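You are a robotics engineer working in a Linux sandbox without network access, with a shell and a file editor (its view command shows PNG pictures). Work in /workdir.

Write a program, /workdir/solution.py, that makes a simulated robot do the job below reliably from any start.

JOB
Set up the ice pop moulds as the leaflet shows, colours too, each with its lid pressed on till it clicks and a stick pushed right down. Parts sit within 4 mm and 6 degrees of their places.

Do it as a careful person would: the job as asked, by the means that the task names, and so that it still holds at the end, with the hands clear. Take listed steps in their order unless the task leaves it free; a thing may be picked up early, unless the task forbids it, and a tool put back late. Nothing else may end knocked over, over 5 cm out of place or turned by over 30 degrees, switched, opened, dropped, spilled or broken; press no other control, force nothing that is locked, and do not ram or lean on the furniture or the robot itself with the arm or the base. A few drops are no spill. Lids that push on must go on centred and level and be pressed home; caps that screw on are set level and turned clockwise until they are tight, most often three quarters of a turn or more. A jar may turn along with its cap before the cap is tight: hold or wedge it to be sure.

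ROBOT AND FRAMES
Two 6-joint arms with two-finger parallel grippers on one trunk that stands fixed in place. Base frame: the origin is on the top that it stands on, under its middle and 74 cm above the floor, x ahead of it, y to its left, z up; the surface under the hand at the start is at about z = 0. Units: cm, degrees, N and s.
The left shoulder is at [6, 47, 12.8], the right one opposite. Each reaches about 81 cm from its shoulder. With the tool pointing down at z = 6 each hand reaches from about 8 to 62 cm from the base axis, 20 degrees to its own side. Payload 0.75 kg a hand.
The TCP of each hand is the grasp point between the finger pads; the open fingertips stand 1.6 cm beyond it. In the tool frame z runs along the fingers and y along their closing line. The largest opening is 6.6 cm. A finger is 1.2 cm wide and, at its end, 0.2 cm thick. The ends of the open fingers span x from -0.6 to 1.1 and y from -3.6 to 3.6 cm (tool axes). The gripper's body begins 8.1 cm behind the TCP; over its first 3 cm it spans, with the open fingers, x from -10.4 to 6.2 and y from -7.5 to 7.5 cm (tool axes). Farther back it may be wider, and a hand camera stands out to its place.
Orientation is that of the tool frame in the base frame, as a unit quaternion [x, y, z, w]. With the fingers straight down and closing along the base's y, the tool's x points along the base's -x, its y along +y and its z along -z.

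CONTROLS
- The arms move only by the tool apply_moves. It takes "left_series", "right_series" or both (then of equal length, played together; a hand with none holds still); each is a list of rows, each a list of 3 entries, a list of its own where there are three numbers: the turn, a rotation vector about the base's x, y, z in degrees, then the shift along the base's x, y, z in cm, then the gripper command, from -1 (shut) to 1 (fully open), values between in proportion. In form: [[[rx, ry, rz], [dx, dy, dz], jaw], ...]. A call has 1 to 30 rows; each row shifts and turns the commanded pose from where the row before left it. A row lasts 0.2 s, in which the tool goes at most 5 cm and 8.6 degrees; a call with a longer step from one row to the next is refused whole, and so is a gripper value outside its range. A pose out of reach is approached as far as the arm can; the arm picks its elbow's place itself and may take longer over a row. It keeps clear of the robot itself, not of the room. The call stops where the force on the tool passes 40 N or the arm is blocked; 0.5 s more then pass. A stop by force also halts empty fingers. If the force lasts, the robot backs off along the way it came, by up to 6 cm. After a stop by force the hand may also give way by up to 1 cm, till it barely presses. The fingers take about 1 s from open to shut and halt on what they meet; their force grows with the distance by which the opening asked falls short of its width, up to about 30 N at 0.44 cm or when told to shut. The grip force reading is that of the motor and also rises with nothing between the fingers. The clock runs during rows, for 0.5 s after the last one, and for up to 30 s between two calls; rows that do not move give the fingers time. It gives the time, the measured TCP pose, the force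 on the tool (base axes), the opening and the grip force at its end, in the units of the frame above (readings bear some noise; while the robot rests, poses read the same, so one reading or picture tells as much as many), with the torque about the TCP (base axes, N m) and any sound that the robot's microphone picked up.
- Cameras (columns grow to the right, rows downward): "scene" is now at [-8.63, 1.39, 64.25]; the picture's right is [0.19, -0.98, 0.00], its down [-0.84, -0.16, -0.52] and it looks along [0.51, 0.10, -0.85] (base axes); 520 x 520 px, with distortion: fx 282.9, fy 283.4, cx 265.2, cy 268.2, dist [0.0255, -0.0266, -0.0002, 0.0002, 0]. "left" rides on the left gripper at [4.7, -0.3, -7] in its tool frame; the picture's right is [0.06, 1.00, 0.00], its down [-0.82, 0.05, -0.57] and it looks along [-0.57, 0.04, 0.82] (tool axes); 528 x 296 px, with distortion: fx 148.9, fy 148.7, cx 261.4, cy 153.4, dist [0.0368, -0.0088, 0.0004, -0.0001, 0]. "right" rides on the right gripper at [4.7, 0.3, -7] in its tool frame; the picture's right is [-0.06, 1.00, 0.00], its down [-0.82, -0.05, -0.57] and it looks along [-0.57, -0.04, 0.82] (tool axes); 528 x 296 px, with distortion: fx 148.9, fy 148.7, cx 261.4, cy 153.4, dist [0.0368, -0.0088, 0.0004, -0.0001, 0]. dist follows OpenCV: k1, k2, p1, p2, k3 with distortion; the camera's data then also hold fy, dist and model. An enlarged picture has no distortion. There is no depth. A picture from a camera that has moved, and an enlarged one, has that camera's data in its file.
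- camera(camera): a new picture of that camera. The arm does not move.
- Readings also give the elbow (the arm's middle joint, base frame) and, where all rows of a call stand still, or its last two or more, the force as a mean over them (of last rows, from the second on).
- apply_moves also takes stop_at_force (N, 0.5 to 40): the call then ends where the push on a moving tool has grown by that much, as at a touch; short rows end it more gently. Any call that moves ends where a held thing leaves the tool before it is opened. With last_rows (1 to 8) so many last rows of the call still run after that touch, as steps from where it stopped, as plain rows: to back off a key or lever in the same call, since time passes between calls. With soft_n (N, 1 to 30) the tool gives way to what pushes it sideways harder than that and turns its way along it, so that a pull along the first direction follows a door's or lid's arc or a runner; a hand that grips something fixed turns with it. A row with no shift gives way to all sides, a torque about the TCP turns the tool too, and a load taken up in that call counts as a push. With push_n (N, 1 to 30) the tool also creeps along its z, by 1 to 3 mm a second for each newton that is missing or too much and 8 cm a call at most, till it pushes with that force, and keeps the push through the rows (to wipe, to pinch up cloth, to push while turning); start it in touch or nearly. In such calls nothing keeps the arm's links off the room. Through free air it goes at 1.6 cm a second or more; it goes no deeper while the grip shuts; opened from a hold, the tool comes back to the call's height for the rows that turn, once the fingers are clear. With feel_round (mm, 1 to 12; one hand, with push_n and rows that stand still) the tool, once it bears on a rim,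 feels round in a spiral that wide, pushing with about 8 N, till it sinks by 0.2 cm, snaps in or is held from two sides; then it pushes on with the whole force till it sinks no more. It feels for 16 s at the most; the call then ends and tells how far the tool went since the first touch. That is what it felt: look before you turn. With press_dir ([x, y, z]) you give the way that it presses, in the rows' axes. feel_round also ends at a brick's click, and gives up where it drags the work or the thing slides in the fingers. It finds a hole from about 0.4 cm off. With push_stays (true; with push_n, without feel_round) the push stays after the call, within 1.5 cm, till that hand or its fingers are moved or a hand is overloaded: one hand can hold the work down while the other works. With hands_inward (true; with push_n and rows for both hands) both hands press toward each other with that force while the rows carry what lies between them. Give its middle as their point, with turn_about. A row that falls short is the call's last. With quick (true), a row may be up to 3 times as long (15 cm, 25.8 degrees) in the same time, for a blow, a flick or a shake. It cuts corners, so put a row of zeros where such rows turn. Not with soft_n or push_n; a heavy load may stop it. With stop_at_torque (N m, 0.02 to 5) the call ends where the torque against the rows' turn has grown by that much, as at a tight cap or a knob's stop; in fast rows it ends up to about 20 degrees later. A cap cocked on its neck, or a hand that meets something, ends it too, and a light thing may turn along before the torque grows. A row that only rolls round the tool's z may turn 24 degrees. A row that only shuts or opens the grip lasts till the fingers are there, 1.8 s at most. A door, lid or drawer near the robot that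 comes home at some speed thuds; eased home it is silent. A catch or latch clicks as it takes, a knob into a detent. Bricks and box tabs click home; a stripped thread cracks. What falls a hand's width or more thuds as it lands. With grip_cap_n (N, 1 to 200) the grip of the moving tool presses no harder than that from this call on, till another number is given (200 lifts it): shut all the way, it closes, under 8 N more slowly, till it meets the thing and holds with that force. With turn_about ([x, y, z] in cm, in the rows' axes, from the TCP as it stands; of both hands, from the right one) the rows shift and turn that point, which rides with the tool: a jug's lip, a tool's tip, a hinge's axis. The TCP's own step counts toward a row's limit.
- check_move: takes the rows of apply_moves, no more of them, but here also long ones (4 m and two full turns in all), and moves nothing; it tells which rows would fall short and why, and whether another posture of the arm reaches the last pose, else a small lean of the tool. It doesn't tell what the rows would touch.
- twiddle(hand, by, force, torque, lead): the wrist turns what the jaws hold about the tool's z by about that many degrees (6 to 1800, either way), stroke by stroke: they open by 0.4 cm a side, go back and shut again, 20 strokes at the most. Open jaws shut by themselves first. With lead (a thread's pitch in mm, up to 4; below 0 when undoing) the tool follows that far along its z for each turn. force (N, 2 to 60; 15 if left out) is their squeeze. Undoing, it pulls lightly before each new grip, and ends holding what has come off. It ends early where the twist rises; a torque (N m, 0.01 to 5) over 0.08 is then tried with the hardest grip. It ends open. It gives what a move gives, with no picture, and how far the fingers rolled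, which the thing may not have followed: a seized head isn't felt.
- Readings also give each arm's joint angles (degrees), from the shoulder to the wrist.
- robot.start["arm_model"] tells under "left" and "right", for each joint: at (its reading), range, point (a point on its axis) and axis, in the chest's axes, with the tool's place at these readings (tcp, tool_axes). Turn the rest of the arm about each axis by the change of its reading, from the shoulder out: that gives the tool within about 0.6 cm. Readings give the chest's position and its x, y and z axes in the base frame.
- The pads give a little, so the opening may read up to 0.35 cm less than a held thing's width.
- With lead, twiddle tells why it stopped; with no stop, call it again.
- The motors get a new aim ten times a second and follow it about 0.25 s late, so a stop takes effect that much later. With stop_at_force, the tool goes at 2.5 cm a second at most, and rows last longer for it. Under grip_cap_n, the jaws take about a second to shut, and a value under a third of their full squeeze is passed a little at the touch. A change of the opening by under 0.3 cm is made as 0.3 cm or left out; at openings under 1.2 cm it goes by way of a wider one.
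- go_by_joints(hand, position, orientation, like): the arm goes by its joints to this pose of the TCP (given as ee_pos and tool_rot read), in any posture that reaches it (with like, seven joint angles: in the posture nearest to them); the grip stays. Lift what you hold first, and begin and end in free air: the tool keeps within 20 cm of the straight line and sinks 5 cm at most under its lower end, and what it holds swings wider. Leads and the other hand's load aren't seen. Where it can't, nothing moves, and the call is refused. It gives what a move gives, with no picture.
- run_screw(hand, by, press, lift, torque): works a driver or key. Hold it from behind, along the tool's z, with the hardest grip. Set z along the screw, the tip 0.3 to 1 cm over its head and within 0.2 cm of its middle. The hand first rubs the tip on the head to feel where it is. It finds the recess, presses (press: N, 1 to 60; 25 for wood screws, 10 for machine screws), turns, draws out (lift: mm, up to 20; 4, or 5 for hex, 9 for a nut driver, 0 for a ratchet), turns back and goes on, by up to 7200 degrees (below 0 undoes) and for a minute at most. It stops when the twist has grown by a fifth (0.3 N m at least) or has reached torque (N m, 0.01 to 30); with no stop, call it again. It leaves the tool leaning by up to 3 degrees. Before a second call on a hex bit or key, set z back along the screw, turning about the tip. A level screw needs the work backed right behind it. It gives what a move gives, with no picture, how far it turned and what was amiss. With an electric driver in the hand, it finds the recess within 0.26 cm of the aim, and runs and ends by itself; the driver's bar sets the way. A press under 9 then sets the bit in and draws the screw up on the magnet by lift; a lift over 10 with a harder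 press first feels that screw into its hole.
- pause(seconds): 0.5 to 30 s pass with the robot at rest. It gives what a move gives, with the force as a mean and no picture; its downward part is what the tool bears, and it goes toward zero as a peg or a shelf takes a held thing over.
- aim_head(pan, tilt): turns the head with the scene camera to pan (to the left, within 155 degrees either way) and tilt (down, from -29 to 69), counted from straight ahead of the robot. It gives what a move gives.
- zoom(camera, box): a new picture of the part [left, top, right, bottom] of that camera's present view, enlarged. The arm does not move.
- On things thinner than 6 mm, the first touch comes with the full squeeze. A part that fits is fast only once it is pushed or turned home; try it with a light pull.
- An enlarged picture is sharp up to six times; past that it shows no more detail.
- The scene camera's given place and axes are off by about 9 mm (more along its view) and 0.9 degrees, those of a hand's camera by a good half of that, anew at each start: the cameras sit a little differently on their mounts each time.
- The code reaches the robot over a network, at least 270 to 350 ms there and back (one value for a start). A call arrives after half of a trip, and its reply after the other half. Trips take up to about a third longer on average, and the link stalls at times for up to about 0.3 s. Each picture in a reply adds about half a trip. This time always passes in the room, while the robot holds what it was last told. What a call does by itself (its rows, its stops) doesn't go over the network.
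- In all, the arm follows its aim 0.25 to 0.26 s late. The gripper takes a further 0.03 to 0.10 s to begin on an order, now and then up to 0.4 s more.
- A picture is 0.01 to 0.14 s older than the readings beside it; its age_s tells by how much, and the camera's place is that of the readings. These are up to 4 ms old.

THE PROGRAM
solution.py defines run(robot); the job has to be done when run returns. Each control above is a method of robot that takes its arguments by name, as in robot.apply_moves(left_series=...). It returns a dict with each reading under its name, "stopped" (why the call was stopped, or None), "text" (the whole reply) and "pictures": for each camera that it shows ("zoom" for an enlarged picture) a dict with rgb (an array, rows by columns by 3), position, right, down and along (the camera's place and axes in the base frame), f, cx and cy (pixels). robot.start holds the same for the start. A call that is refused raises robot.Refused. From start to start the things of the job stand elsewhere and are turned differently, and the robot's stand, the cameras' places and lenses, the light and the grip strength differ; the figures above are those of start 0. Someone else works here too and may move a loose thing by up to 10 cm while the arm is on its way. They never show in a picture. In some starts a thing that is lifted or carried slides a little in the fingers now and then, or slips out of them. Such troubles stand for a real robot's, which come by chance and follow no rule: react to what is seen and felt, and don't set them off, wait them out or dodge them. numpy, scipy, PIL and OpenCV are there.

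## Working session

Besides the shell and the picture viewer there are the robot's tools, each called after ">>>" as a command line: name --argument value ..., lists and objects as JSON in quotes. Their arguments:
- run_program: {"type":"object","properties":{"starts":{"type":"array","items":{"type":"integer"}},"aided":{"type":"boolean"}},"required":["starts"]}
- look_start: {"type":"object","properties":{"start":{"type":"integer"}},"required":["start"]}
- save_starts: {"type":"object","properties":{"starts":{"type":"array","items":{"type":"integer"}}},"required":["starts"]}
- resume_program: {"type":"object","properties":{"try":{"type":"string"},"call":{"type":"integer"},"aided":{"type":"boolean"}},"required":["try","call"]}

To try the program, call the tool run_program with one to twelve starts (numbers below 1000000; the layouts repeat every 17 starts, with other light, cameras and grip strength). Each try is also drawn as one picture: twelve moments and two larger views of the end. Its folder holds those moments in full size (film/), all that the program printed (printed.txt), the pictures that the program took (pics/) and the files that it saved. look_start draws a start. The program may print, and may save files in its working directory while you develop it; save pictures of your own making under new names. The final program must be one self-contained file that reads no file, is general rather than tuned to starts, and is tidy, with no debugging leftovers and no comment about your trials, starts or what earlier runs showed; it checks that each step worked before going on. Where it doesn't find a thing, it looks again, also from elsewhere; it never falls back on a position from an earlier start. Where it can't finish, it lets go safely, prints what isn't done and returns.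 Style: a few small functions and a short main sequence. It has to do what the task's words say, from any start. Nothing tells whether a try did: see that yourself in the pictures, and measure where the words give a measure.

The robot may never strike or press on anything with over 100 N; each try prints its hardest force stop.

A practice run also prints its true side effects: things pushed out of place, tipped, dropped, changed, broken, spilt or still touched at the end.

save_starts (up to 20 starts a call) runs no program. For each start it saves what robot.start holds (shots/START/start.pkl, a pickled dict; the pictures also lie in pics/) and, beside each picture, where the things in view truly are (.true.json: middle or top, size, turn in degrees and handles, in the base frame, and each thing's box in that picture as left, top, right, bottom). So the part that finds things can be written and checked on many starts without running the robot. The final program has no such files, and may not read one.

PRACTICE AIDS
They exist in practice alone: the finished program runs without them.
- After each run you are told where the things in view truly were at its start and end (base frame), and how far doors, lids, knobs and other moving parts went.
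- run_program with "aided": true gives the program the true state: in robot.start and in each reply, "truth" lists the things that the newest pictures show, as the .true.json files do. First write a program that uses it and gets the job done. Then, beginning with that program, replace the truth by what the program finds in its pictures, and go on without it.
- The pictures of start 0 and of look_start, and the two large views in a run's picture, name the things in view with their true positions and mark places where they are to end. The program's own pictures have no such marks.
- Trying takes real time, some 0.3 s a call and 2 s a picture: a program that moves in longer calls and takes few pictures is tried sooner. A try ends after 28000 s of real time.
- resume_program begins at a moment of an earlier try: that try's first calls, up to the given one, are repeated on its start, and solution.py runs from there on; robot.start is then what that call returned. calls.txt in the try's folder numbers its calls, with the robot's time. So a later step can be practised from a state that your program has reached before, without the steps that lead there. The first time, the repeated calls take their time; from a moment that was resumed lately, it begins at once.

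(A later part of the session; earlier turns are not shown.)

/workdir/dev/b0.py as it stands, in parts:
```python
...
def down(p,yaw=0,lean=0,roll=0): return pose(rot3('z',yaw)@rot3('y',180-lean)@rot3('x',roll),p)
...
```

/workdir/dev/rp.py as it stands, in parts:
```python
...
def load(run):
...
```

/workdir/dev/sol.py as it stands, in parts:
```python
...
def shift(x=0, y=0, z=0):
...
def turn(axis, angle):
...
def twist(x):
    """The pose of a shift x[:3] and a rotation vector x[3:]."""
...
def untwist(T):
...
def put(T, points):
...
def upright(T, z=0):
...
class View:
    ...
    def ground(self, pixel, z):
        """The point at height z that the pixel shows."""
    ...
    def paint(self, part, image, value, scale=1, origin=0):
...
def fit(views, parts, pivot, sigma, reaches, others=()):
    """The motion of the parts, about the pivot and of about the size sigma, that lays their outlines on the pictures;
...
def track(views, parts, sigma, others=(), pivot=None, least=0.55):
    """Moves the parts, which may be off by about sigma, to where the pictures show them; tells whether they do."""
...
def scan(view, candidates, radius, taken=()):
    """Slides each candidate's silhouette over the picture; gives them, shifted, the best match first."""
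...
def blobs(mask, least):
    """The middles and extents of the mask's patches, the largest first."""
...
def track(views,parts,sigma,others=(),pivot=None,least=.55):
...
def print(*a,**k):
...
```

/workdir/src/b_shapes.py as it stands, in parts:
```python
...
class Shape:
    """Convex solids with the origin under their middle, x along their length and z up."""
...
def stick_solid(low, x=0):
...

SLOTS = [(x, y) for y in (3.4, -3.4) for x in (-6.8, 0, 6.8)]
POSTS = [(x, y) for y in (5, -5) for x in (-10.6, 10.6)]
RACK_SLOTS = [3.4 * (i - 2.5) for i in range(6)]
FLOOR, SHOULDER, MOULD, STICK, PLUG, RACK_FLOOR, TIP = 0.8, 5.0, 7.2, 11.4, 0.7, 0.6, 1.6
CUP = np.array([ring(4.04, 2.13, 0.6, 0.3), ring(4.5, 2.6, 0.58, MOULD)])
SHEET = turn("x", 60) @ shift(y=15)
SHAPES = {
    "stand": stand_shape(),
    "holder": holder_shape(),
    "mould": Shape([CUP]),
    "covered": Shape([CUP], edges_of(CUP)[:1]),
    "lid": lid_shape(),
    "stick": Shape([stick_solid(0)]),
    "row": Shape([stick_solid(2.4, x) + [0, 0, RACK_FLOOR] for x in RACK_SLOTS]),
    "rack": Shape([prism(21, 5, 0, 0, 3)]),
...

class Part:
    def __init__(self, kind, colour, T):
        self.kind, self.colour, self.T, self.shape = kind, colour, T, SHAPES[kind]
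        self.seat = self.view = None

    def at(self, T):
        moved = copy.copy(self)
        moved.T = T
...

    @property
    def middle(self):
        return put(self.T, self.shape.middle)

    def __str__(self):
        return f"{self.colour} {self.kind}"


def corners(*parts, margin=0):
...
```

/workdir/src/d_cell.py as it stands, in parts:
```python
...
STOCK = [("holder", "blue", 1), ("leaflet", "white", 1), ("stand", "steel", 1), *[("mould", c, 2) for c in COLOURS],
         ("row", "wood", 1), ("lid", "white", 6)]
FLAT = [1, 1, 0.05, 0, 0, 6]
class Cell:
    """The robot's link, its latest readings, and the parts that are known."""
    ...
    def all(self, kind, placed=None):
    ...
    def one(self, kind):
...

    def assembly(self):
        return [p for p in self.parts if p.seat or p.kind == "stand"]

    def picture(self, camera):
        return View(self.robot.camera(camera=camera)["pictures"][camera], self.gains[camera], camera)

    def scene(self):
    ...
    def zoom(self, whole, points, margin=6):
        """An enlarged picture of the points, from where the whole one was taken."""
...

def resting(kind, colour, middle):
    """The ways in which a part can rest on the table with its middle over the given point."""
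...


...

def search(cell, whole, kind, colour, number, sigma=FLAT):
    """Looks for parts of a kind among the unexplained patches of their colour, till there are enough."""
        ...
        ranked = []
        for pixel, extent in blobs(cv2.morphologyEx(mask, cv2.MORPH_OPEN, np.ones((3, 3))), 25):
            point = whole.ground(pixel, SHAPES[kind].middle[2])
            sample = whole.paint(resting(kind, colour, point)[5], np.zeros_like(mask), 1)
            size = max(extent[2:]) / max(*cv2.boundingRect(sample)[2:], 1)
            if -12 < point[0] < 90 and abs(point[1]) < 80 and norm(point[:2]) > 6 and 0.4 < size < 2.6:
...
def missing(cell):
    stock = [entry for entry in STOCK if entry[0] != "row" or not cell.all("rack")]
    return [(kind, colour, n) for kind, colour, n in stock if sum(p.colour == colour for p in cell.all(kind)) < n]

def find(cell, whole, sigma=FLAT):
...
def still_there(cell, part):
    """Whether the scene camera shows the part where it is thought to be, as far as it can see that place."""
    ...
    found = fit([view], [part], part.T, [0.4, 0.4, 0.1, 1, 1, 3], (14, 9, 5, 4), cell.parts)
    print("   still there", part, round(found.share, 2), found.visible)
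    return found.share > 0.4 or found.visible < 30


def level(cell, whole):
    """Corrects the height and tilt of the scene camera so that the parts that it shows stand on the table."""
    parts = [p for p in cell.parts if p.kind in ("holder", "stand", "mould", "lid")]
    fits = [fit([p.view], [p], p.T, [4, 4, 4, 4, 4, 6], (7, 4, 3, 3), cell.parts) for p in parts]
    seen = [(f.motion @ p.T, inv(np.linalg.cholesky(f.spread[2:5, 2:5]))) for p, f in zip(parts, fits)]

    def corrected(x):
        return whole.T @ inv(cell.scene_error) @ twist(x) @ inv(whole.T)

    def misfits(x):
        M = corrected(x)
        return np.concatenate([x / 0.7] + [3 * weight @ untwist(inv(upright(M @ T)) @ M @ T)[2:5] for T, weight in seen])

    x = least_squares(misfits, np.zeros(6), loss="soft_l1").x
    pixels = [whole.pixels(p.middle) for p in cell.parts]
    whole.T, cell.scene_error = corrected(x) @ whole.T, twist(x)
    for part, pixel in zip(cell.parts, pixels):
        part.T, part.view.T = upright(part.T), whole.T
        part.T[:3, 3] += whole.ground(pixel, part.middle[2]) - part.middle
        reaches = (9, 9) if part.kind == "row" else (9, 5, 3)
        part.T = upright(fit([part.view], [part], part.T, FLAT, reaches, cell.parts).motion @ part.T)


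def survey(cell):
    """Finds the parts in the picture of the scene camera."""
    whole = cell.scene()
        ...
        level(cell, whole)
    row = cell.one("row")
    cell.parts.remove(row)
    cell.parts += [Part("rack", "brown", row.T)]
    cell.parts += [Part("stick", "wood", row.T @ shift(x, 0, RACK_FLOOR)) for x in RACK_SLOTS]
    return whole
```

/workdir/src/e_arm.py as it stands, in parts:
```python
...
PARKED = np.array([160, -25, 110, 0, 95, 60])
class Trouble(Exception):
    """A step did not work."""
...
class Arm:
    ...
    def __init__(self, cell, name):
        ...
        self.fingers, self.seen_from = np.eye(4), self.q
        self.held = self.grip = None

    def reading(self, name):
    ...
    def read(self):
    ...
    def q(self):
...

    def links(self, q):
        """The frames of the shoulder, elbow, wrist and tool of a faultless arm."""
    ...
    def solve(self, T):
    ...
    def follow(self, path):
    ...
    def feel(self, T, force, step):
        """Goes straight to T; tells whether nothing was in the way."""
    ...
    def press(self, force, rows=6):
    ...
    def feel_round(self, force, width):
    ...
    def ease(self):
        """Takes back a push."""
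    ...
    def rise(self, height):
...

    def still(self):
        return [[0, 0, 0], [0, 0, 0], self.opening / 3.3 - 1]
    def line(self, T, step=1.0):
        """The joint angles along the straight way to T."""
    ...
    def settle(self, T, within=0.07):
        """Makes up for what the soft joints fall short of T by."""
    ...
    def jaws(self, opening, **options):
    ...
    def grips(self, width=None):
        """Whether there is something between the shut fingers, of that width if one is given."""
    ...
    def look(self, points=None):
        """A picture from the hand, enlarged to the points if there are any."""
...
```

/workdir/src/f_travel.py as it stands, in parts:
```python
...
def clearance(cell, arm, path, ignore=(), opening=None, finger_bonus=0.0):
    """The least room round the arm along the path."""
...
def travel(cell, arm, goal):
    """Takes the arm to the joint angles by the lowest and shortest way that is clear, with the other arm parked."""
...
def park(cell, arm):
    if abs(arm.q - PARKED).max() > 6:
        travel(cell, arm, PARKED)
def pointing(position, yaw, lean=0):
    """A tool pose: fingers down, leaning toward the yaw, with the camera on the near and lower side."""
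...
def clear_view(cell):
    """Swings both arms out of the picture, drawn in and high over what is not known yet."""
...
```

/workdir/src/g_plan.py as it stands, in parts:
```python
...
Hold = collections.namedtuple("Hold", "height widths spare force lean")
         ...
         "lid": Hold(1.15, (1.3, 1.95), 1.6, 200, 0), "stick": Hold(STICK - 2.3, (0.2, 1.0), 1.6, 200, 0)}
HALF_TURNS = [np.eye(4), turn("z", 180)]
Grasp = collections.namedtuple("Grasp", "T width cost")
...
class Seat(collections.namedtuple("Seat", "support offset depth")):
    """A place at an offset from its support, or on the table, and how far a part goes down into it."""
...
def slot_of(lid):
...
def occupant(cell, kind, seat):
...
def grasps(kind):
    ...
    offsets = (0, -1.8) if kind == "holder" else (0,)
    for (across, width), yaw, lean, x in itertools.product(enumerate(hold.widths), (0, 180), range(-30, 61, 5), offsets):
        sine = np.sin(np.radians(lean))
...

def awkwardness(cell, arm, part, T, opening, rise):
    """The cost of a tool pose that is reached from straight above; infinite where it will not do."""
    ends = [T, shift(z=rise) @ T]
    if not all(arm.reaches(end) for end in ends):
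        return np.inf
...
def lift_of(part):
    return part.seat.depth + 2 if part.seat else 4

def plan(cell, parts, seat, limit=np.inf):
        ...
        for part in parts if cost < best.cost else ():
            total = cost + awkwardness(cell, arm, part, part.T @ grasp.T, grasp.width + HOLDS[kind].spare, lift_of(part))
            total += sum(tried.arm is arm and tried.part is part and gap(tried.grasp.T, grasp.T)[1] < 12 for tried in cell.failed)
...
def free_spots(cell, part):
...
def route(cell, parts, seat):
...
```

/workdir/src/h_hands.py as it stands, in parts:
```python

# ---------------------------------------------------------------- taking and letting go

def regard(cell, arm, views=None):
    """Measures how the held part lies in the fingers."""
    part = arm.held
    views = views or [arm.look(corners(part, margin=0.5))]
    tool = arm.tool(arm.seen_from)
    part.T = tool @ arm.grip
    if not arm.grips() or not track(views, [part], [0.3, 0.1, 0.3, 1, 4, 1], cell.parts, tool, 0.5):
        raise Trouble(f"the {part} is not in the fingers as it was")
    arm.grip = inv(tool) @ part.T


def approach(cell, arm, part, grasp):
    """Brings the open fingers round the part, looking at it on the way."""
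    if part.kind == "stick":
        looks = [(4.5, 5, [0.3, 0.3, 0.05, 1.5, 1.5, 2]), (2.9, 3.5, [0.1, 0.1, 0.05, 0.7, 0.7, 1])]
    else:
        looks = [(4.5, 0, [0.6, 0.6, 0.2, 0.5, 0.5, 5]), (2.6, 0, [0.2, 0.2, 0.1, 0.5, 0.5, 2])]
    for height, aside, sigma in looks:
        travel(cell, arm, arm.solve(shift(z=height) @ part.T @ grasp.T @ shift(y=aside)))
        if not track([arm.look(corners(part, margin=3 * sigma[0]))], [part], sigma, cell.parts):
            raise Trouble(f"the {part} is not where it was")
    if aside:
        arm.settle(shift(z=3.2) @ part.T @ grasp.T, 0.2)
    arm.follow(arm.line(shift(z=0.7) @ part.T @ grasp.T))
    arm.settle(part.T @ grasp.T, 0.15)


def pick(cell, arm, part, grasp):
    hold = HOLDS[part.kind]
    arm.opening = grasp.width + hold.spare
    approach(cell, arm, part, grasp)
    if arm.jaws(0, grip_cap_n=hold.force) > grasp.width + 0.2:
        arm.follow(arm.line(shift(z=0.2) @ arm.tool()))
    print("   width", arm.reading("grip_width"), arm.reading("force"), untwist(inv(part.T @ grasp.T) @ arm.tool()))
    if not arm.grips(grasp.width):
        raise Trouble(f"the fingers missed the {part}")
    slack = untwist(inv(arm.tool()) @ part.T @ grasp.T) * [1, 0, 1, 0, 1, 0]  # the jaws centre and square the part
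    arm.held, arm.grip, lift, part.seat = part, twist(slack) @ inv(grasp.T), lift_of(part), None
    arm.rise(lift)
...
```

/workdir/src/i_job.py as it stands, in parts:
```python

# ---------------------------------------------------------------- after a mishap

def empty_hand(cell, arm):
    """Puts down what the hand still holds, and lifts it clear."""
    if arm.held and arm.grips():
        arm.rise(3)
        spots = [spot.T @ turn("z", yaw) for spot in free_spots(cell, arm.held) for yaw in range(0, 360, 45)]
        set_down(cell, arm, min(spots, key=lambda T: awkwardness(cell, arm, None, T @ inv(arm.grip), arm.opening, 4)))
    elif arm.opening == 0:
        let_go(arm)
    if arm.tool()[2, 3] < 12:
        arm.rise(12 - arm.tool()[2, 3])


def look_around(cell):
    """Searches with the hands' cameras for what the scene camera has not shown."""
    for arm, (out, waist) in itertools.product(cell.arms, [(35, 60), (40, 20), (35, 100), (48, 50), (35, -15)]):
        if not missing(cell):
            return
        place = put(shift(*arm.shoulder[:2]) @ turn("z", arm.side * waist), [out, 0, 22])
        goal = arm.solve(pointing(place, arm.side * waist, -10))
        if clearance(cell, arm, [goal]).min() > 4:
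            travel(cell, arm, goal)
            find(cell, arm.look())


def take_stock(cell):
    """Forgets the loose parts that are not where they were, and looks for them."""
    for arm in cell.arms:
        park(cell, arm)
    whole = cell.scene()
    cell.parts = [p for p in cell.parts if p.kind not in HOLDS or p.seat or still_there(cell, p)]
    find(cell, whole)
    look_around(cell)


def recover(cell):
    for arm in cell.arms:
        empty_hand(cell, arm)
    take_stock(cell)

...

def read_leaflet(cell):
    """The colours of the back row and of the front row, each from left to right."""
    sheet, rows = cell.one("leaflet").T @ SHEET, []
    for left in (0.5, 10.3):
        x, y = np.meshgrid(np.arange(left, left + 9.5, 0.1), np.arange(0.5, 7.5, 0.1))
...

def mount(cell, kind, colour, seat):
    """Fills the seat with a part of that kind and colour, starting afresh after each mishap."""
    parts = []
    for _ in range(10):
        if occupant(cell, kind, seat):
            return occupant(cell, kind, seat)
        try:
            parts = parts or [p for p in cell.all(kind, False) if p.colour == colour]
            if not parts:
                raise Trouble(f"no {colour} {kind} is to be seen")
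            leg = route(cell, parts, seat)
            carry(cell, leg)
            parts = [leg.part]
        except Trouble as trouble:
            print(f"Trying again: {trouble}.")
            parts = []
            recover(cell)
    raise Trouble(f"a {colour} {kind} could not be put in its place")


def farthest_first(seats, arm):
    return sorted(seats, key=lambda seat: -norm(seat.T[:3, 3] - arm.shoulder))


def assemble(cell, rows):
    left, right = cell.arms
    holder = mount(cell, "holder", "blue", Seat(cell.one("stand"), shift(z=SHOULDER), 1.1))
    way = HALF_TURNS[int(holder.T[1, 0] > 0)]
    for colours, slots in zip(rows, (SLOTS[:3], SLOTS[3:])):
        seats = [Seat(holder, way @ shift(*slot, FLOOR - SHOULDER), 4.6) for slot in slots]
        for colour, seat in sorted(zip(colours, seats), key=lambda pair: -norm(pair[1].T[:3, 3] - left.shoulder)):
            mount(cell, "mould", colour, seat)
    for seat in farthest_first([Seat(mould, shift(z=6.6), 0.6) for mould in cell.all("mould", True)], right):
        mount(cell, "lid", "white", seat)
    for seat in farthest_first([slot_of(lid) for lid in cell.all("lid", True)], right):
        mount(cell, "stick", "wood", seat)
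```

```bash
cd /workdir/dev; python3 - <<'EOF'
import re,glob,numpy as np,collections,pickle
np.set_printoptions(precision=2,suppress=True,linewidth=170)
D=collections.defaultdict(list)
for f in glob.glob('/workdir/runs/021*/dbg.txt'):
    for l in open(f):
        if l.startswith('plan'): kind=l.split()[2]
        if l.startswith('   width'): D[kind].append([float(l.split()[1])]+[float(x) for x in re.findall(r'\[([^\]]*)\]',l)[1].split()])
for k,v in D.items(): v=np.array(v); print(k,len(v),'mean',v.mean(0),'sd',v.std(0),'zmax',v[:,3].max()); print(np.sort(v[:,0]))
M=pickle.load(open('/workdir/runs/021_start104/moves.pkl','rb'))
for m in M:
    if 262<m['n']<272 or 284<m['n']<302: print(m['n'],m['rows'],m['sum'],m['opt'],m['ee_pos'],m['force'],m['grip_width'])
EOF
```

```text
holder 7 mean [ 0.73  0.03 -0.07  0.13  0.1   0.01 -0.08] sd [0.01 0.14 0.08 0.17 0.12 0.22 0.08] zmax 0.4
[0.72 0.72 0.72 0.73 0.73 0.74 0.74]
mould 41 mean [2.73 0.02 0.01 0.15 0.   0.03 0.08] sd [0.67 0.08 0.08 0.08 0.23 0.23 0.23] zmax 0.29
[2.44 2.44 2.44 2.44 2.44 2.44 2.44 2.44 2.44 2.44 2.44 2.44 2.45 2.45 2.45 2.45 2.45 2.45 2.45 2.45 2.45 2.45 2.45 2.45 2.46 2.46 2.46 2.46 2.46 2.46 2.47 2.47 2.47
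 2.47 2.48 4.34 4.34 4.34 4.34 4.34 4.35]
lid 31 mean [ 1.32  0.02 -0.    0.09  0.01  0.05  0.02] sd [0.16 0.11 0.07 0.08 0.19 0.27 0.21] zmax 0.26
[1.28 1.28 1.28 1.28 1.28 1.28 1.28 1.28 1.28 1.28 1.28 1.28 1.28 1.28 1.28 1.28 1.28 1.28 1.3  1.3  1.3  1.3  1.3  1.3  1.3  1.3  1.3  1.3  1.3  1.3  2.21]
stick 32 mean [ 0.08  0.05  0.02  0.12 -0.08 -0.02  0.04] sd [0.01 0.07 0.05 0.08 0.22 0.17 0.18] zmax 0.32
[0.07 0.07 0.07 0.07 0.07 0.07 0.07 0.07 0.07 0.08 0.08 0.08 0.08 0.08 0.08 0.08 0.08 0.08 0.08 0.08 0.08 0.08 0.08 0.08 0.08 0.08 0.08 0.08 0.1  0.1  0.1  0.1 ]
263 1 [ 0.39  0.21 -3.29] {} [21.76, -6.5, 5.89] [0.2, -0.6, 1.8] 2.99
265 3 [ 0.18 -0.01 -2.19] {} [22.05, -6.55, 3.65] [0.5, -2.1, 1.2] 2.99
266 1 [-0.57 -0.06 -0.66] {} [22.13, -6.36, 2.99] [1.2, -0.5, 1.6] 2.99
267 1 [-0.27 -0.18  0.39] {} [21.81, -6.46, 2.74] [1.4, -3.4, 0.6] 2.99
268 1 [ 0.55 -0.09  0.82] {} [21.7, -6.34, 2.73] [-0.8, 1.9, -1.6] 2.99
269 3 [0 0 0] {'grip_cap_n': 200} [21.72, -6.43, 2.76] [0.4, 0.4, -0.5] 2.21
270 1 [0.   0.   0.27] {} [21.71, -6.32, 2.78] [-2.1, 3.2, -0.3] 2.21
291 30 [ 36.84 -45.8  -16.18] {} [21.28, -6.37, 8.22] [-0.3, -1.3, 1.0] 2.91
293 2 [ 0.56  0.07 -2.46] {} [21.79, -6.23, 5.79] [-0.5, -2.4, 1.5] 2.91
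295 2 [-0.77 -0.33 -1.92] {} [21.61, -6.44, 3.83] [0.3, -1.5, 1.7] 2.91
296 1 [-0.16  0.02 -0.66] {} [21.47, -6.42, 3.12] [0.9, -0.6, 1.9] 2.91
297 3 [0 0 0] {'grip_cap_n': 200} [21.39, -6.29, 2.91] [0.5, 2.1, 3.2] 1.3
298 6 [ 0.14 -0.11  5.03] {} [21.26, -6.12, 6.09] [0.3, 0.7, -2.9] 1.3
299 1 [ 0.46 -0.02  0.83] {} [21.32, -6.19, 6.89] [-1.1, 1.0, -1.7] 1.3
301 14 [-8.3  25.16  4.34] {} [13.46, 18.42, 13.48] [1.2, -2.1, 0.3] 1.3
```

```bash
cd /workdir; awk '/^plan/{k=$3} /down/{if(k=="stick" && $3=="False") print FILENAME,$0} /home/{if(k=="stick") printf "%s ", $0}' runs/021*/dbg.txt | sed 's/home/\n/g' | awk '{gsub(/[\[\]]/," "); printf "%s ", $3} END{print ""}'; grep -c "down.*False" runs/021*/dbg.txt; awk '/^plan/{k=$3} /down/{if(k=="stick" && $3=="False") print FILENAME,$0}' runs/021*/dbg.txt; grep -h "press.*snap" runs/021*/dbg.txt | awk '{printf "%s ", $2}'; echo; grep -h "^plan" runs/021*/dbg.txt | awk '$5>2.5'
```

```text
 0.12 0.01 0.06 0.09 0.13  0.13 0.09 0.02 -0.01 0.02  -0.86 0.08 0.01  0.02 -0.01 0.05 -0.11  -0.04 0.04 0.07 0.1 0.05 0.05 -0. -0.01 -0.03 
runs/021_start102/dbg.txt:1
runs/021_start103/dbg.txt:3
runs/021_start104/dbg.txt:0
runs/021_start108/dbg.txt:8
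runs/021_start112/dbg.txt:2
runs/021_start3/dbg.txt:0
runs/021_start102/dbg.txt    down 6.9 False [ 0.07 -0.12  8.21 -0.04 -0.1   0.01] [0.4 2.9 1.5]
runs/021_start103/dbg.txt    down 6.9 False [-0.04 -0.11  6.76 -0.15  0.68  0.08] [1.7 5.6 1. ]
runs/021_start103/dbg.txt    down 6.9 False [-0.01 -0.13  7.49  0.03  0.7   0.06] [2.3 6.6 2.1]
runs/021_start112/dbg.txt    down 6.9 False [ 0.22  0.02  8.15  0.13 -0.05  0.14] [1.2 5.7 1.7]
20 14 25 20 14 14 20 30 14 14 20 14 20 14 25 20 20 20 14 20 25 20 20 14 14 25 30 25 14 20 
plan wood stick right 3.14 0.2 0.04 white lid
plan wood stick right 2.6 0.2 2.56 white lid
plan wood stick right 3.16 0.2 0.16 white lid
plan wood stick right 2.94 0.2 2.56 white lid
plan wood stick right 3.16 0.2 0.16 white lid
plan wood stick right 3.16 0.2 0.16 white lid
plan wood stick right 3.16 0.2 0.16 white lid
plan wood stick right 3.16 0.2 0.16 white lid
plan wood stick right 3.16 0.2 0.16 white lid
plan wood stick right 3.16 0.2 0.16 white lid
plan wood stick left 2.73 0.2 1.44 white lid
plan wood stick left 2.74 0.2 2.56 white lid
plan wood stick right 2.78 0.2 2.56 white lid
```

```bash
cd /workdir; python3 - <<'EOF'
import re
def edit(path,pairs):
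    s=open(path).read()
    for a,b in pairs:
        assert s.count(a)==1,(path,s.count(a),a)
        s=s.replace(a,b)
    open(path,'w').write(s)
def between(path,a,b,new):
    s=open(path).read(); i=s.index(a); j=s.index(b,i) if b else len(s); open(path,'w').write(s[:i]+new+s[j:])

edit('src/b_shapes.py',[
('''SLOTS = [(x, y)''','''def row_shape(places):
    return Shape([stick_solid(RACK_DEPTH, x) + [0, 0, RACK_FLOOR] for x in places])


SLOTS = [(x, y)'''),
('FLOOR, SHOULDER, MOULD, STICK, PLUG, RACK_FLOOR, TIP = 0.8, 5.0, 7.2, 11.4, 0.7, 0.6, 1.6','FLOOR, SHOULDER, MOULD, STICK, PLUG, RACK_FLOOR, RACK_DEPTH, TIP = 0.8, 5.0, 7.2, 11.4, 0.7, 0.6, 2.4, 1.6'),
('Shape([stick_solid(2.4, x) + [0, 0, RACK_FLOOR] for x in RACK_SLOTS]),','row_shape(RACK_SLOTS),'),
('''class Part:
''','''class Part:
    """seat is where it has been seen to sit; depth is how far it has been lowered into something."""

'''),
('        self.seat = self.view = None\n','        self.seat, self.depth, self.view = None, 0, None\n'),
('''    def __str__(self):''','''    @property
    def stands(self):
        return self.T[2, 2] > 0.7

    def __str__(self):'''),
])

between('src/d_cell.py','def resting','def search','''def resting(cell, kind, colour, middle):
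    """The ways in which a part can rest on the table with its middle over the given point."""
    step = 15 if kind in ("mould", "lid") else 6
    poses = [turn("z", angle) for angle in (range(-150, -29, step) if kind == "leaflet" else range(0, 180, step))]
    if kind == "mould" and cell.failed:
        sides = [shift(z=1.06) @ turn("x", 88), shift(z=2) @ turn("y", 88)]
        poses += [turn("z", angle) @ side for angle in range(0, 360, step) for side in sides]
    if kind == "stick":
        x, y, _ = min((arm.shoulder - middle for arm in cell.arms), key=norm)
        poses = [turn("z", np.degrees(np.arctan2(y, x))) @ T @ shift(z=0.1) @ turn("x", 90) for T in poses]
    parts = [Part(kind, colour, T) for T in poses]
    return [p.at(shift(*(middle - p.middle)[:2]) @ p.T) for p in parts]


def match(view, guesses, radius, sigma, others):
    """The guess that, shifted by up to the radius in pixels, fits the picture best; None if none fits."""
    best, most = None, 30
    for guess in scan(view, guesses, radius, others)[:3 + len(guesses) // 10]:
        reaches = (14, 9, 9) if guess.kind == "row" else (14, 9, 5, 3, 3)
        found = fit([view], [guess], shift(*guess.T[:3, 3]), sigma, reaches, others)
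        if found.share > 0.55 and found.count * found.share > most:
            best, most = guess.at(found.motion @ guess.T), found.count * found.share
            best.view = view
    return best


def identify(cell, whole, kind, colour, pixel, extent, sigma):
    """The part that a patch of its colour in the whole picture shows, or None."""
    guesses = resting(cell, kind, colour, whole.ground(pixel, middle_height(kind)))
    view = cell.zoom(whole, corners(*guesses))
    return match(view, guesses, 0.4 * max(extent[2:]) * view.focal[0] / whole.focal[0], sigma, cell.parts)


def middle_height(kind):
    return 0.1 if kind == "stick" else SHAPES[kind].middle[2]


''')
edit('src/d_cell.py',[
('''        for pixel, extent in blobs(cv2.morphologyEx(mask, cv2.MORPH_OPEN, np.ones((3, 3))), 25):
            point = whole.ground(pixel, SHAPES[kind].middle[2])
            sample = whole.paint(resting(kind, colour, point)[5], np.zeros_like(mask), 1)
''','''        for pixel, extent in blobs(cv2.morphologyEx(mask, cv2.MORPH_OPEN, np.ones((2, 2) if kind == "stick" else (3, 3))), 25):
            point = whole.ground(pixel, middle_height(kind))
            sample = whole.paint(resting(cell, kind, colour, point)[5], np.zeros_like(mask), 1)
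'''),
('''("row", "wood", 1), ("lid", "white", 6)]''','''("row", "wood", 1), ("stick", "wood", 6), ("lid", "white", 6)]'''),
('''    stock = [entry for entry in STOCK if entry[0] != "row" or not cell.all("rack")]
''','''    stock = [entry for entry in STOCK if entry[0] != ("row" if cell.all("rack") else "stick")]
'''),
('''    print("   still there", part, round(found.share, 2), found.visible)
    return found.share > 0.4 or found.visible < 30
''','''    print("   still there", part, round(found.share, 2), found.visible)
    return found.share > 0.45 or found.visible < 30


def follow_group(cell, mark, group):
    """Moves parts that belong together to where the scene camera shows their mark, if that has been moved."""
    view = cell.zoom(cell.overview, corners(mark, margin=8))
    guesses = [mark.at(mark.T @ turn("z", angle)) for angle in range(-42, 43, 6)]
    radius = 11 * view.focal[0] / norm(mark.middle - view.T[:3, 3])
    found = match(view, guesses, radius, FLAT, [p for p in cell.parts if p not in group])
    print("   group", mark, found and untwist(inv(mark.T) @ found.T))
    if found and norm(corners(found) - corners(mark), axis=1).max() > 0.7:
        motion = upright(found.T @ inv(mark.T))
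        for part in group:
            part.T = motion @ part.T


def racked(cell):
    """The sticks that stand in the rack."""
    return [p for p in cell.all("stick", False) if p.stands and not p.depth]


def unpack_row(cell):
    """Replaces the row, once it is found, by the rack and the single sticks."""
    for row in cell.all("row"):
        cell.parts.remove(row)
        cell.parts += [Part("rack", "brown", row.T)]
        cell.parts += [Part("stick", "wood", row.T @ shift(x, 0, RACK_FLOOR)) for x in RACK_SLOTS]
'''),
('''    row = cell.one("row")
    cell.parts.remove(row)
    cell.parts += [Part("rack", "brown", row.T)]
    cell.parts += [Part("stick", "wood", row.T @ shift(x, 0, RACK_FLOOR)) for x in RACK_SLOTS]
    return whole
''','''    unpack_row(cell)
'''),
('''    def assembly(self):
        return [p for p in self.parts if p.seat or p.kind == "stand"]
''','''    def assembly(self):
        return [p for p in self.parts if p.seat or p.kind == "stand"]

    def forget(self, part):
        self.parts = [p for p in self.parts if p is not part]
'''),
])
edit('src/e_arm.py',[
('        self.held = self.grip = None\n','        self.held = self.grasp = self.grip = None\n'),
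('''    def still(self):''','''    def take(self, part, grasp, pose_in_tool):
        """Notes how the part lies in the fingers, which centre and square it."""
        slack = untwist(pose_in_tool @ grasp.T) * [1, 0, 1, 0, 1, 0]
        self.held, self.grasp, self.grip = part, grasp, twist(slack) @ inv(grasp.T)

    def still(self):'''),
])

between('src/g_plan.py','Hold = ','HALF_TURNS','''Hold = collections.namedtuple("Hold", "height widths spare force lean swing")
HOLDS = {"holder": Hold(0.8, (0.8,), 2.7, 200, 15, 4), "mould": Hold(MOULD - 1.7, (2.6, 4.5), 1.6, 12, 0, 4),
         "lid": Hold(1.35, (1.3, 1.95), 1.6, 200, 0, 1.5), "stick": Hold(STICK - 2.3, (0.2, 1.0), 1.6, 200, 0, 2.5)}
''')
edit('src/g_plan.py',[
('range(-30, 61, 5)','range(-45, 61, 5)'),
('''def awkwardness(''','''def grasp_pose(part, grasp):
    """The tool's pose for taking the part, with the fingertips no lower than the table."""
    T = part.T @ grasp.T
    return shift(z=max(0, 0.05 - put(T, [(-0.6, 0, TIP), (0.6, 0, TIP)])[:, 2].min())) @ T


def awkwardness('''),
('    if not all(arm.reaches(end) for end in ends):','    if abs(T[2, 1]) > 0.4 or not all(arm.reaches(end) for end in ends):'),
('    return part.seat.depth + 2 if part.seat else 4','    return max(4, part.depth + 2)'),
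('awkwardness(cell, arm, part, part.T @ grasp.T,','awkwardness(cell, arm, part, grasp_pose(part, grasp),'),
])

open('src/h_hands.py','w').write('''

# ---------------------------------------------------------------- taking and letting go

def regard(cell, arm, views=None):
    """Measures how the held part lies in the fingers; tells whether the pictures show it."""
    part = arm.held
    if not arm.grips():
        cell.forget(part)
        raise Trouble(f"the {part} has slipped out of the fingers")
    views = views or [arm.look(corners(part, margin=0.5))]
    tool = arm.tool(arm.seen_from)
    arm.take(part, arm.grasp, arm.grip)
    part.T = tool @ arm.grip
    seen = track(views, [part], [0.3, 0.1, 0.3, 1.3, HOLDS[part.kind].swing, 1], cell.parts, tool)
    seen = seen or track(views, [part], [0.6, 0.15, 0.6, 2, 10, 2], cell.parts, tool, 0.7)
    arm.grip = inv(tool) @ part.T
    return seen


def approach(cell, arm, part, grasp):
    """Brings the open fingers round the part, looking at it on the way."""
    if part.kind == "stick" and part.stands:
        sigmas = [0.3, 0.3, 0.05, 1.5, 1.5, 2], [0.1, 0.1, 0.05, 0.7, 0.7, 1]
    else:
        sigmas = [0.6, 0.6, 0.2, 0.5, 0.5, 5], [0.2, 0.2, 0.1, 0.5, 0.5, 2]
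    edge_on = grasp.width < 0.5
    for height, aside, sigma in zip((4.5, 2.9), (5, 3.5), sigmas):
        travel(cell, arm, arm.solve(shift(z=height) @ grasp_pose(part, grasp) @ shift(y=aside * edge_on)))
        view = arm.look(corners(part, margin=3 * sigma[0]))
        if not track([view], [part], sigma, cell.parts, shift(*part.T[:3, 3]), 0.6):
            if part not in racked(cell) and not part.depth:
                cell.forget(part)
            raise Trouble(f"the {part} is not where it was")
    goal = grasp_pose(part, grasp)
    if edge_on:
        arm.settle(shift(z=3.2) @ goal, 0.2)
    if not (arm.feel(shift(z=0.7) @ goal, 6, 0.5) or arm.feel(shift(z=0.7) @ goal, 6, 0.5)):
        raise Trouble(f"the fingers met something on their way to the {part}")
    arm.settle(goal, 0.15)
    if part.middle[2] < 0.5:
        arm.press(2)
        arm.ease()


def pick(cell, arm, part, grasp):
    hold = HOLDS[part.kind]
    arm.opening = grasp.width + hold.spare
    approach(cell, arm, part, grasp)
    arm.jaws(0, grip_cap_n=hold.force)
    print("   width", arm.reading("grip_width"), arm.reading("force"), untwist(inv(part.T @ grasp.T) @ arm.tool()))
    if not arm.grips(grasp.width):
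        raise Trouble(f"the fingers missed the {part}")
    arm.take(part, grasp, inv(arm.tool()) @ part.T)
    arm.rise(lift_of(part))
    part.seat, part.depth = None, 0


def let_go(arm):
    arm.jaws(arm.reading("grip_width") + 1.4)
    arm.held = None
    arm.rise(4)


def set_down(cell, arm, spot):
    part = arm.held
    travel(cell, arm, arm.solve(shift(z=3) @ spot @ inv(arm.grip)))
    regard(cell, arm)
    arm.follow(arm.line(shift(z=1.5) @ spot @ inv(arm.grip)))
    arm.feel(shift(z=0.2) @ spot @ inv(arm.grip), 4, 0.3)
    arm.press(2)
    arm.ease()
    part.T = upright(part.T)
    let_go(arm)
    if part.kind == "stick":
        cell.forget(part)


# ---------------------------------------------------------------- seating a part

def register(cell, view, seat):
    """Fits the assembly to a picture of the surroundings of the seat."""
    if not track([view], cell.assembly(), [0.3, 0.3, 0.15, 0.2, 0.2, 0.8], cell.parts, seat.T, 0.45):
        raise Trouble("the holder is not where it was")


def surroundings(seat):
    return put(seat.T, list(itertools.product((-4.5, 4.5), (-4.5, 4.5), [seat.depth])))


def side_view(cell, part, support):
    """An enlarged picture from the scene camera, lined up with the support; none if it does not show both."""
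    view, mark = cell.zoom(cell.overview, corners(part, support, margin=1.5)), support.at(support.T)
    if not track([view], [mark], [0.2, 0.2, 0, 0, 0, 0], [p for p in cell.parts if p is not support], least=0.7):
        return []
    view.T = support.T @ inv(mark.T) @ view.T
    found = fit([view], [part], part.T, [0.3, 0.3, 0.3, 2, 2, 0], (20, 10, 4), cell.parts)
    print("   side", round(found.share, 2), round(found.count))
    return [view] if found.share > 0.6 and found.count > 30 else []


def compare(cell, arm, seat):
    """Measures the held part and its seat, in the same pictures as far as can be."""
    part = arm.held
    if part.kind == "holder":
        if not still_there(cell, seat.support):
            raise Trouble("the stand is not where it was")
        return regard(cell, arm)
    views = [arm.look(np.r_[surroundings(seat), corners(part)])]
    register(cell, views[0], seat)
    if part.kind == "stick":
        track(views, [seat.support], [0.1, 0.1, 0.03, 0.3, 0.3, 1], cell.parts)
        views += side_view(cell, part, seat.support)
    return part.kind == "mould" or regard(cell, arm, views)


def over(arm, seat, height):
    """The tool's pose in which the held part is at a height over its seat."""
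    return shift(z=height) @ seat.T @ inv(arm.grip)


def offside(part, seat):
    return untwist(inv(seat.T) @ part.T)


def line_up(cell, arm, seat):
    """Brings the held part just over its seat."""
    seen = []
    if arm.held.kind == "mould":  # it mirrors the holder, so it is measured beside it
        beside = np.copysign(10, put(inv(seat.support.T), arm.shoulder)[1]) - seat.offset[1, 3]
        travel(cell, arm, arm.solve(shift(*beside * seat.support.T[:3, 1]) @ over(arm, seat, seat.depth + 4.5)))
        if not regard(cell, arm):
            raise Trouble(f"the {arm.held} is not in the fingers as it was")
    travel(cell, arm, arm.solve(over(arm, seat, seat.depth + 2)))
    for height in (1.1, 0.5):
        if not compare(cell, arm, seat) and arm.held.kind != "stick":
            raise Trouble(f"the {arm.held} is not in the fingers as it was")
        arm.follow(arm.line(over(arm, seat, seat.depth + height), 0.4))
    for _ in range(3):
        if norm(offside(arm.held, seat)[:2]) > 0.13:
            arm.follow(arm.line(over(arm, seat, seat.depth + 0.4), 0.4))
    print("   over", offside(arm.held, seat))


def slide_in(cell, arm, seat):
    """Lowers a mould or a stick, gently at first; tells whether it has gone down to the bottom."""
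    part = arm.held
    steps = [(seat.depth - 1.5, 4, 0.2)] + [(h, 9, 0.5) for h in np.arange(0.3, seat.depth - 2, 2)[::-1]]
    for height, force, step in steps:
        free = arm.feel(over(arm, seat, height), force, step) or offside(part, seat)[2] < 0.6
        free = free or arm.feel(over(arm, seat, height), force, step)
        print("   down", height, free, offside(part, seat), arm.reading("force"))
        if not free and offside(part, seat)[2] > seat.depth - 1:
            return False
    for force in (2, 6) if part.kind == "mould" else (10, 22):
        arm.press(force, 8)
        if offside(part, seat)[2] < 0.25:
            break
    arm.ease()
    print("   home", offside(part, seat))
    return offside(part, seat)[2] < 0.4


def drop_on_pins(cell, arm, seat):
    arm.feel(over(arm, seat, 0.3), 5, 0.2)
    if offside(arm.held, seat)[2] > 0.55:
        arm.feel_round(6, 6)
    arm.press(3)
    arm.ease()
    print("   home", offside(arm.held, seat))
    return abs(offside(arm.held, seat)[2]) < 0.55


def snap_on(cell, arm, seat):
    cell.heard = ""
    arm.feel(over(arm, seat, 0.1), 5, 0.2)
    for force in (8, 14, 20, 25, 30, 30):
        arm.press(force)
        print("   press", force, offside(arm.held, seat), arm.reading("force"), cell.heard)
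        if "snap" in cell.heard or offside(arm.held, seat)[2] > 0.45:
            break
    arm.ease()
    return "snap" in cell.heard


def inspect(cell, arm, part, seat):
    """Checks that the part that was let go sits in its seat."""
    if part.kind == "stick":
        travel(cell, arm, max((arm.solve(arm.tool() @ shift(y=y)) for y in (-4, 4)), key=lambda q: q[2]))
    view = arm.look(None if part.kind == "holder" else np.r_[surroundings(seat), corners(part)])
    if part.kind != "holder":
        register(cell, view, seat)
    part.T = seat.T
    seen = track([view], [part], [0.2, 0.2, 0.4 if part.kind == "stick" else 0.1, 1, 1, 2], cell.parts, least=0.65)
    seen = seen or track([view], [part], [0.5, 0.5, 0.6, 4, 4, 4], cell.parts)
    error = offside(part, seat)
    print("   inspect", seen, error)
    if part.kind == "lid":  # its click has been heard
        seat.support.shape, error = SHAPES["covered"], error * (seen and norm(error[:3]) < 0.5)
    elif not seen or error[2] > 0.45 or norm(error[:2]) > 1.2 or norm(error[3:]) > (2.5 if part.kind == "holder" else 5):
        raise Trouble(f"the {part} does not sit in its place")
    part.T, part.seat = seat.T @ upright(twist(error)), seat
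    if part.kind == "holder":
        seat.support.T = part.T @ inv(seat.offset)


def seat_part(cell, arm, seat):
    part = arm.held
    put_in = {"holder": drop_on_pins, "mould": slide_in, "lid": snap_on, "stick": slide_in}[part.kind]
    for nudge in [(0, 0), (0, 0), (0.2, 0), (-0.2, 0), (0, 0.15), (0, -0.15)]:
        aim = seat._replace(offset=seat.offset @ shift(*nudge))
        line_up(cell, arm, aim)
        if put_in(cell, arm, aim) and arm.grips():
            part.depth = seat.depth
            let_go(arm)
            return inspect(cell, arm, part, seat)
        arm.rise(seat.depth + 2.5 - offside(part, seat)[2])
    raise Trouble(f"the {part} does not go into its place")


def carry(cell, leg):
    """Moves a part as planned."""
    print("plan", leg.part, leg.arm.name, round(leg.cost, 2), leg.grasp.width, round(leg.grasp.cost, 2), leg.seat.support)
    cell.failed.append(leg)
    pick(cell, leg.arm, leg.part, leg.grasp)
    if leg.seat.support:
        seat_part(cell, leg.arm, leg.seat)
    else:
        set_down(cell, leg.arm, leg.seat.T)
    cell.failed.pop()
'''.replace("    seen = []\n",""))

s=open('src/i_job.py').read()
leaflet=s[s.index('def read_leaflet'):s.index('def mount')]
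open('src/i_job.py','w').write('''

# ---------------------------------------------------------------- after a mishap

def empty_hand(cell, arm):
    """Puts down what the hand still holds, and lifts it clear."""
    if arm.held and arm.grips():
        arm.rise(3)
        spots = [spot.T @ turn("z", yaw) for spot in free_spots(cell, arm.held) for yaw in range(0, 360, 45)]
        set_down(cell, arm, min(spots, key=lambda T: awkwardness(cell, arm, None, T @ inv(arm.grip), arm.opening, 4)))
    elif arm.opening == 0:
        cell.forget(arm.held)
        let_go(arm)
    if arm.tool()[2, 3] < 16:
        arm.rise(16 - arm.tool()[2, 3])


def look_around(cell):
    """Searches from elsewhere, with the head turned and with the hands' cameras, for what has not been found."""
    pan, tilt = cell.readings["head pan, tilt"]
    if missing(cell):
        for aside in (30, -30, 0):
            cell.robot.aim_head(pan=pan + aside, tilt=tilt)
            find(cell, cell.scene())
    for arm, (out, waist) in itertools.product(cell.arms, [(35, 60), (40, 20), (35, 100), (48, 50), (32, -20), (30, -65)]):
        goal = arm.solve(pointing(put(shift(*arm.shoulder[:2]) @ turn("z", arm.side * waist), [out, 0, 22]), arm.side * waist, -10))
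        unpack_row(cell)
        if missing(cell) and clearance(cell, arm, [goal]).min() > 4:
            arm.opening = 6.6
            travel(cell, arm, goal)
            find(cell, cell.scene())
            find(cell, arm.look())
    unpack_row(cell)


def take_stock(cell):
    """Follows the stand and the rack, forgets the loose parts that are not where they were, and looks for them."""
    for arm in cell.arms:
        park(cell, arm)
    whole = cell.scene()
    for mark in cell.all("holder", True) or cell.all("stand"):
        follow_group(cell, mark, cell.assembly())
    for rack in cell.all("rack") if racked(cell) else ():
        row = Part("row", "wood", rack.T)
        row.shape = row_shape([put(inv(rack.T), p.T[:3, 3])[0] for p in racked(cell)])
        follow_group(cell, row, [rack] + racked(cell))
    cell.parts = [p for p in cell.parts if p.kind not in HOLDS or p.seat or still_there(cell, p)]
    find(cell, whole)
    look_around(cell)


def recover(cell):
    for arm in cell.arms:
        empty_hand(cell, arm)
        if missing(cell) and not arm.parked:
            arm.jaws(6.6)
            find(cell, arm.look())
    take_stock(cell)


def persist(step, cell, *arguments):
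    """Does a step, starting afresh after each mishap."""
    for _ in range(8):
        try:
            return step(cell, *arguments)
        except (Trouble, cell.robot.Refused) as trouble:
            print(f"Trying again: {trouble}.")
            last = trouble
        with contextlib.suppress(Trouble, cell.robot.Refused):
            recover(cell)
    raise Trouble(last)


# ---------------------------------------------------------------- the job

'''+leaflet+'''def mount(cell, kind, colour, seat):
    """Fills the seat with a part of that kind and colour; one that sticks halfway is taken first."""
    for arm in cell.arms:
        if arm.held:
            raise Trouble(f"the {arm.name} hand is not free")
    parts = [p for p in cell.all(kind, False) if p.colour == colour]
    parts = [p for p in parts if p.depth] or parts
    for _ in range(4):
        if occupant(cell, kind, seat):
            return occupant(cell, kind, seat)
        if not parts:
            raise Trouble(f"no {colour} {kind} is to be seen")
        leg = route(cell, parts, seat)
        carry(cell, leg)
        parts = [leg.part]
    raise Trouble(f"the {colour} {kind} gets no nearer to its place")


def farthest_first(seats, arm):
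    return sorted(seats, key=lambda seat: -norm(seat.T[:3, 3] - arm.shoulder))


def assemble(cell, rows):
    left, right = cell.arms
    holder = persist(mount, cell, "holder", "blue", Seat(cell.one("stand"), shift(z=SHOULDER), 1.1))
    way = HALF_TURNS[int(holder.T[1, 0] > 0)]
    for colours, slots in zip(rows, (SLOTS[:3], SLOTS[3:])):
        seats = [Seat(holder, way @ shift(*slot, FLOOR - SHOULDER), 4.6) for slot in slots]
        for colour, seat in sorted(zip(colours, seats), key=lambda pair: -norm(pair[1].T[:3, 3] - left.shoulder)):
            persist(mount, cell, "mould", colour, seat)
    for seat in farthest_first([Seat(mould, shift(z=6.6), 0.6) for mould in cell.all("mould", True)], right):
        persist(mount, cell, "lid", "white", seat)
    for seat in farthest_first([slot_of(lid) for lid in cell.all("lid", True)], right):
        persist(mount, cell, "stick", "wood", seat)


def review(cell):
    """Looks the work over with the hands clear; tells whether all sticks are still in it."""
    take_stock(cell)
    gone = [p for p in cell.all("stick", True) if not still_there(cell, p)]
    for stick in gone:
        cell.forget(stick)
    return not gone


def prepare(cell):
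    """Finds the parts, calibrates the arms and gives the colours that the leaflet asks for."""
    clear_view(cell)
    survey(cell)
    for arm in cell.arms[::-1]:
        persist(calibrate, cell, arm)
    if missing(cell):
        take_stock(cell)
    return persist(read_leaflet, cell)


def withdraw(cell):
    """Lets go, takes the hands clear and says what is not done."""
    for step, arm in itertools.product((empty_hand, park), cell.arms):
        with contextlib.suppress(Trouble, cell.robot.Refused):
            step(cell, arm)
    wanted = {"holder": 1, "mould": 6, "lid": 6, "stick": 6}
    left = [f"{n - len(cell.all(kind, True))} of {n} {kind}s" for kind, n in wanted.items() if len(cell.all(kind, True)) < n]
    print(f"Not done: {', '.join(left)}." if left else "Done: six moulds stand in the holder with lids and sticks.")


def run(robot):
    cell = Cell(robot)
    try:
        rows = prepare(cell)
        for _ in range(2):
            assemble(cell, rows)
            if review(cell):
                break
    except (Trouble, robot.Refused) as trouble:
        print(f"Giving up: {trouble}.")
    finally:
        withdraw(cell)
''')
edit('src/i_job.py',[('''    sheet, rows = cell.one("leaflet").T @ SHEET, []
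''','''    for arm in cell.arms:
        park(cell, arm)
    sheet, rows = cell.one("leaflet").T @ SHEET, []
''')])
edit('src/e_arm.py',[('''    def links(self, q):''','''    @property
    def parked(self):
        return abs(self.q - PARKED).max() < 6

    def links(self, q):''')])
edit('src/f_travel.py',[('    if abs(arm.q - PARKED).max() > 6:','    if not arm.parked:')])
EOF
python3 - <<'EOF'
import pickle
s=pickle.load(open('/workdir/shots/0/start.pkl','rb')); print([k for k in s]); print(s.get('head pan, tilt'))
L=pickle.load(open('/workdir/runs/021_start3/log.pkl','rb')); print(list(L[50]['state']))
EOF
```

```text
['stopped', 'text', 'time', 'left_ee_pos', 'left_tool_rot', 'left_force', 'left_torque', 'left_grip_width', 'left_grip_force', 'left_joint angles', 'left_elbow', 'right_ee_pos', 'right_tool_rot', 'right_force', 'right_torque', 'right_grip_width', 'right_grip_force', 'right_joint angles', 'right_elbow', 'chest position', 'chest axes', 'head pan, tilt', 'pictures', 'arm_model']
[10.7, 58.5]
['stopped', 'time', 'left_ee_pos', 'left_tool_rot', 'left_force', 'left_torque', 'left_grip_width', 'left_grip_force', 'left_joint angles', 'left_elbow', 'right_ee_pos', 'right_tool_rot', 'right_force', 'right_torque', 'right_grip_width', 'right_grip_force', 'right_joint angles', 'right_elbow', "right joints allow a turn about the tool's z of", 'chest position', 'chest axes', 'head pan, tilt']
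```

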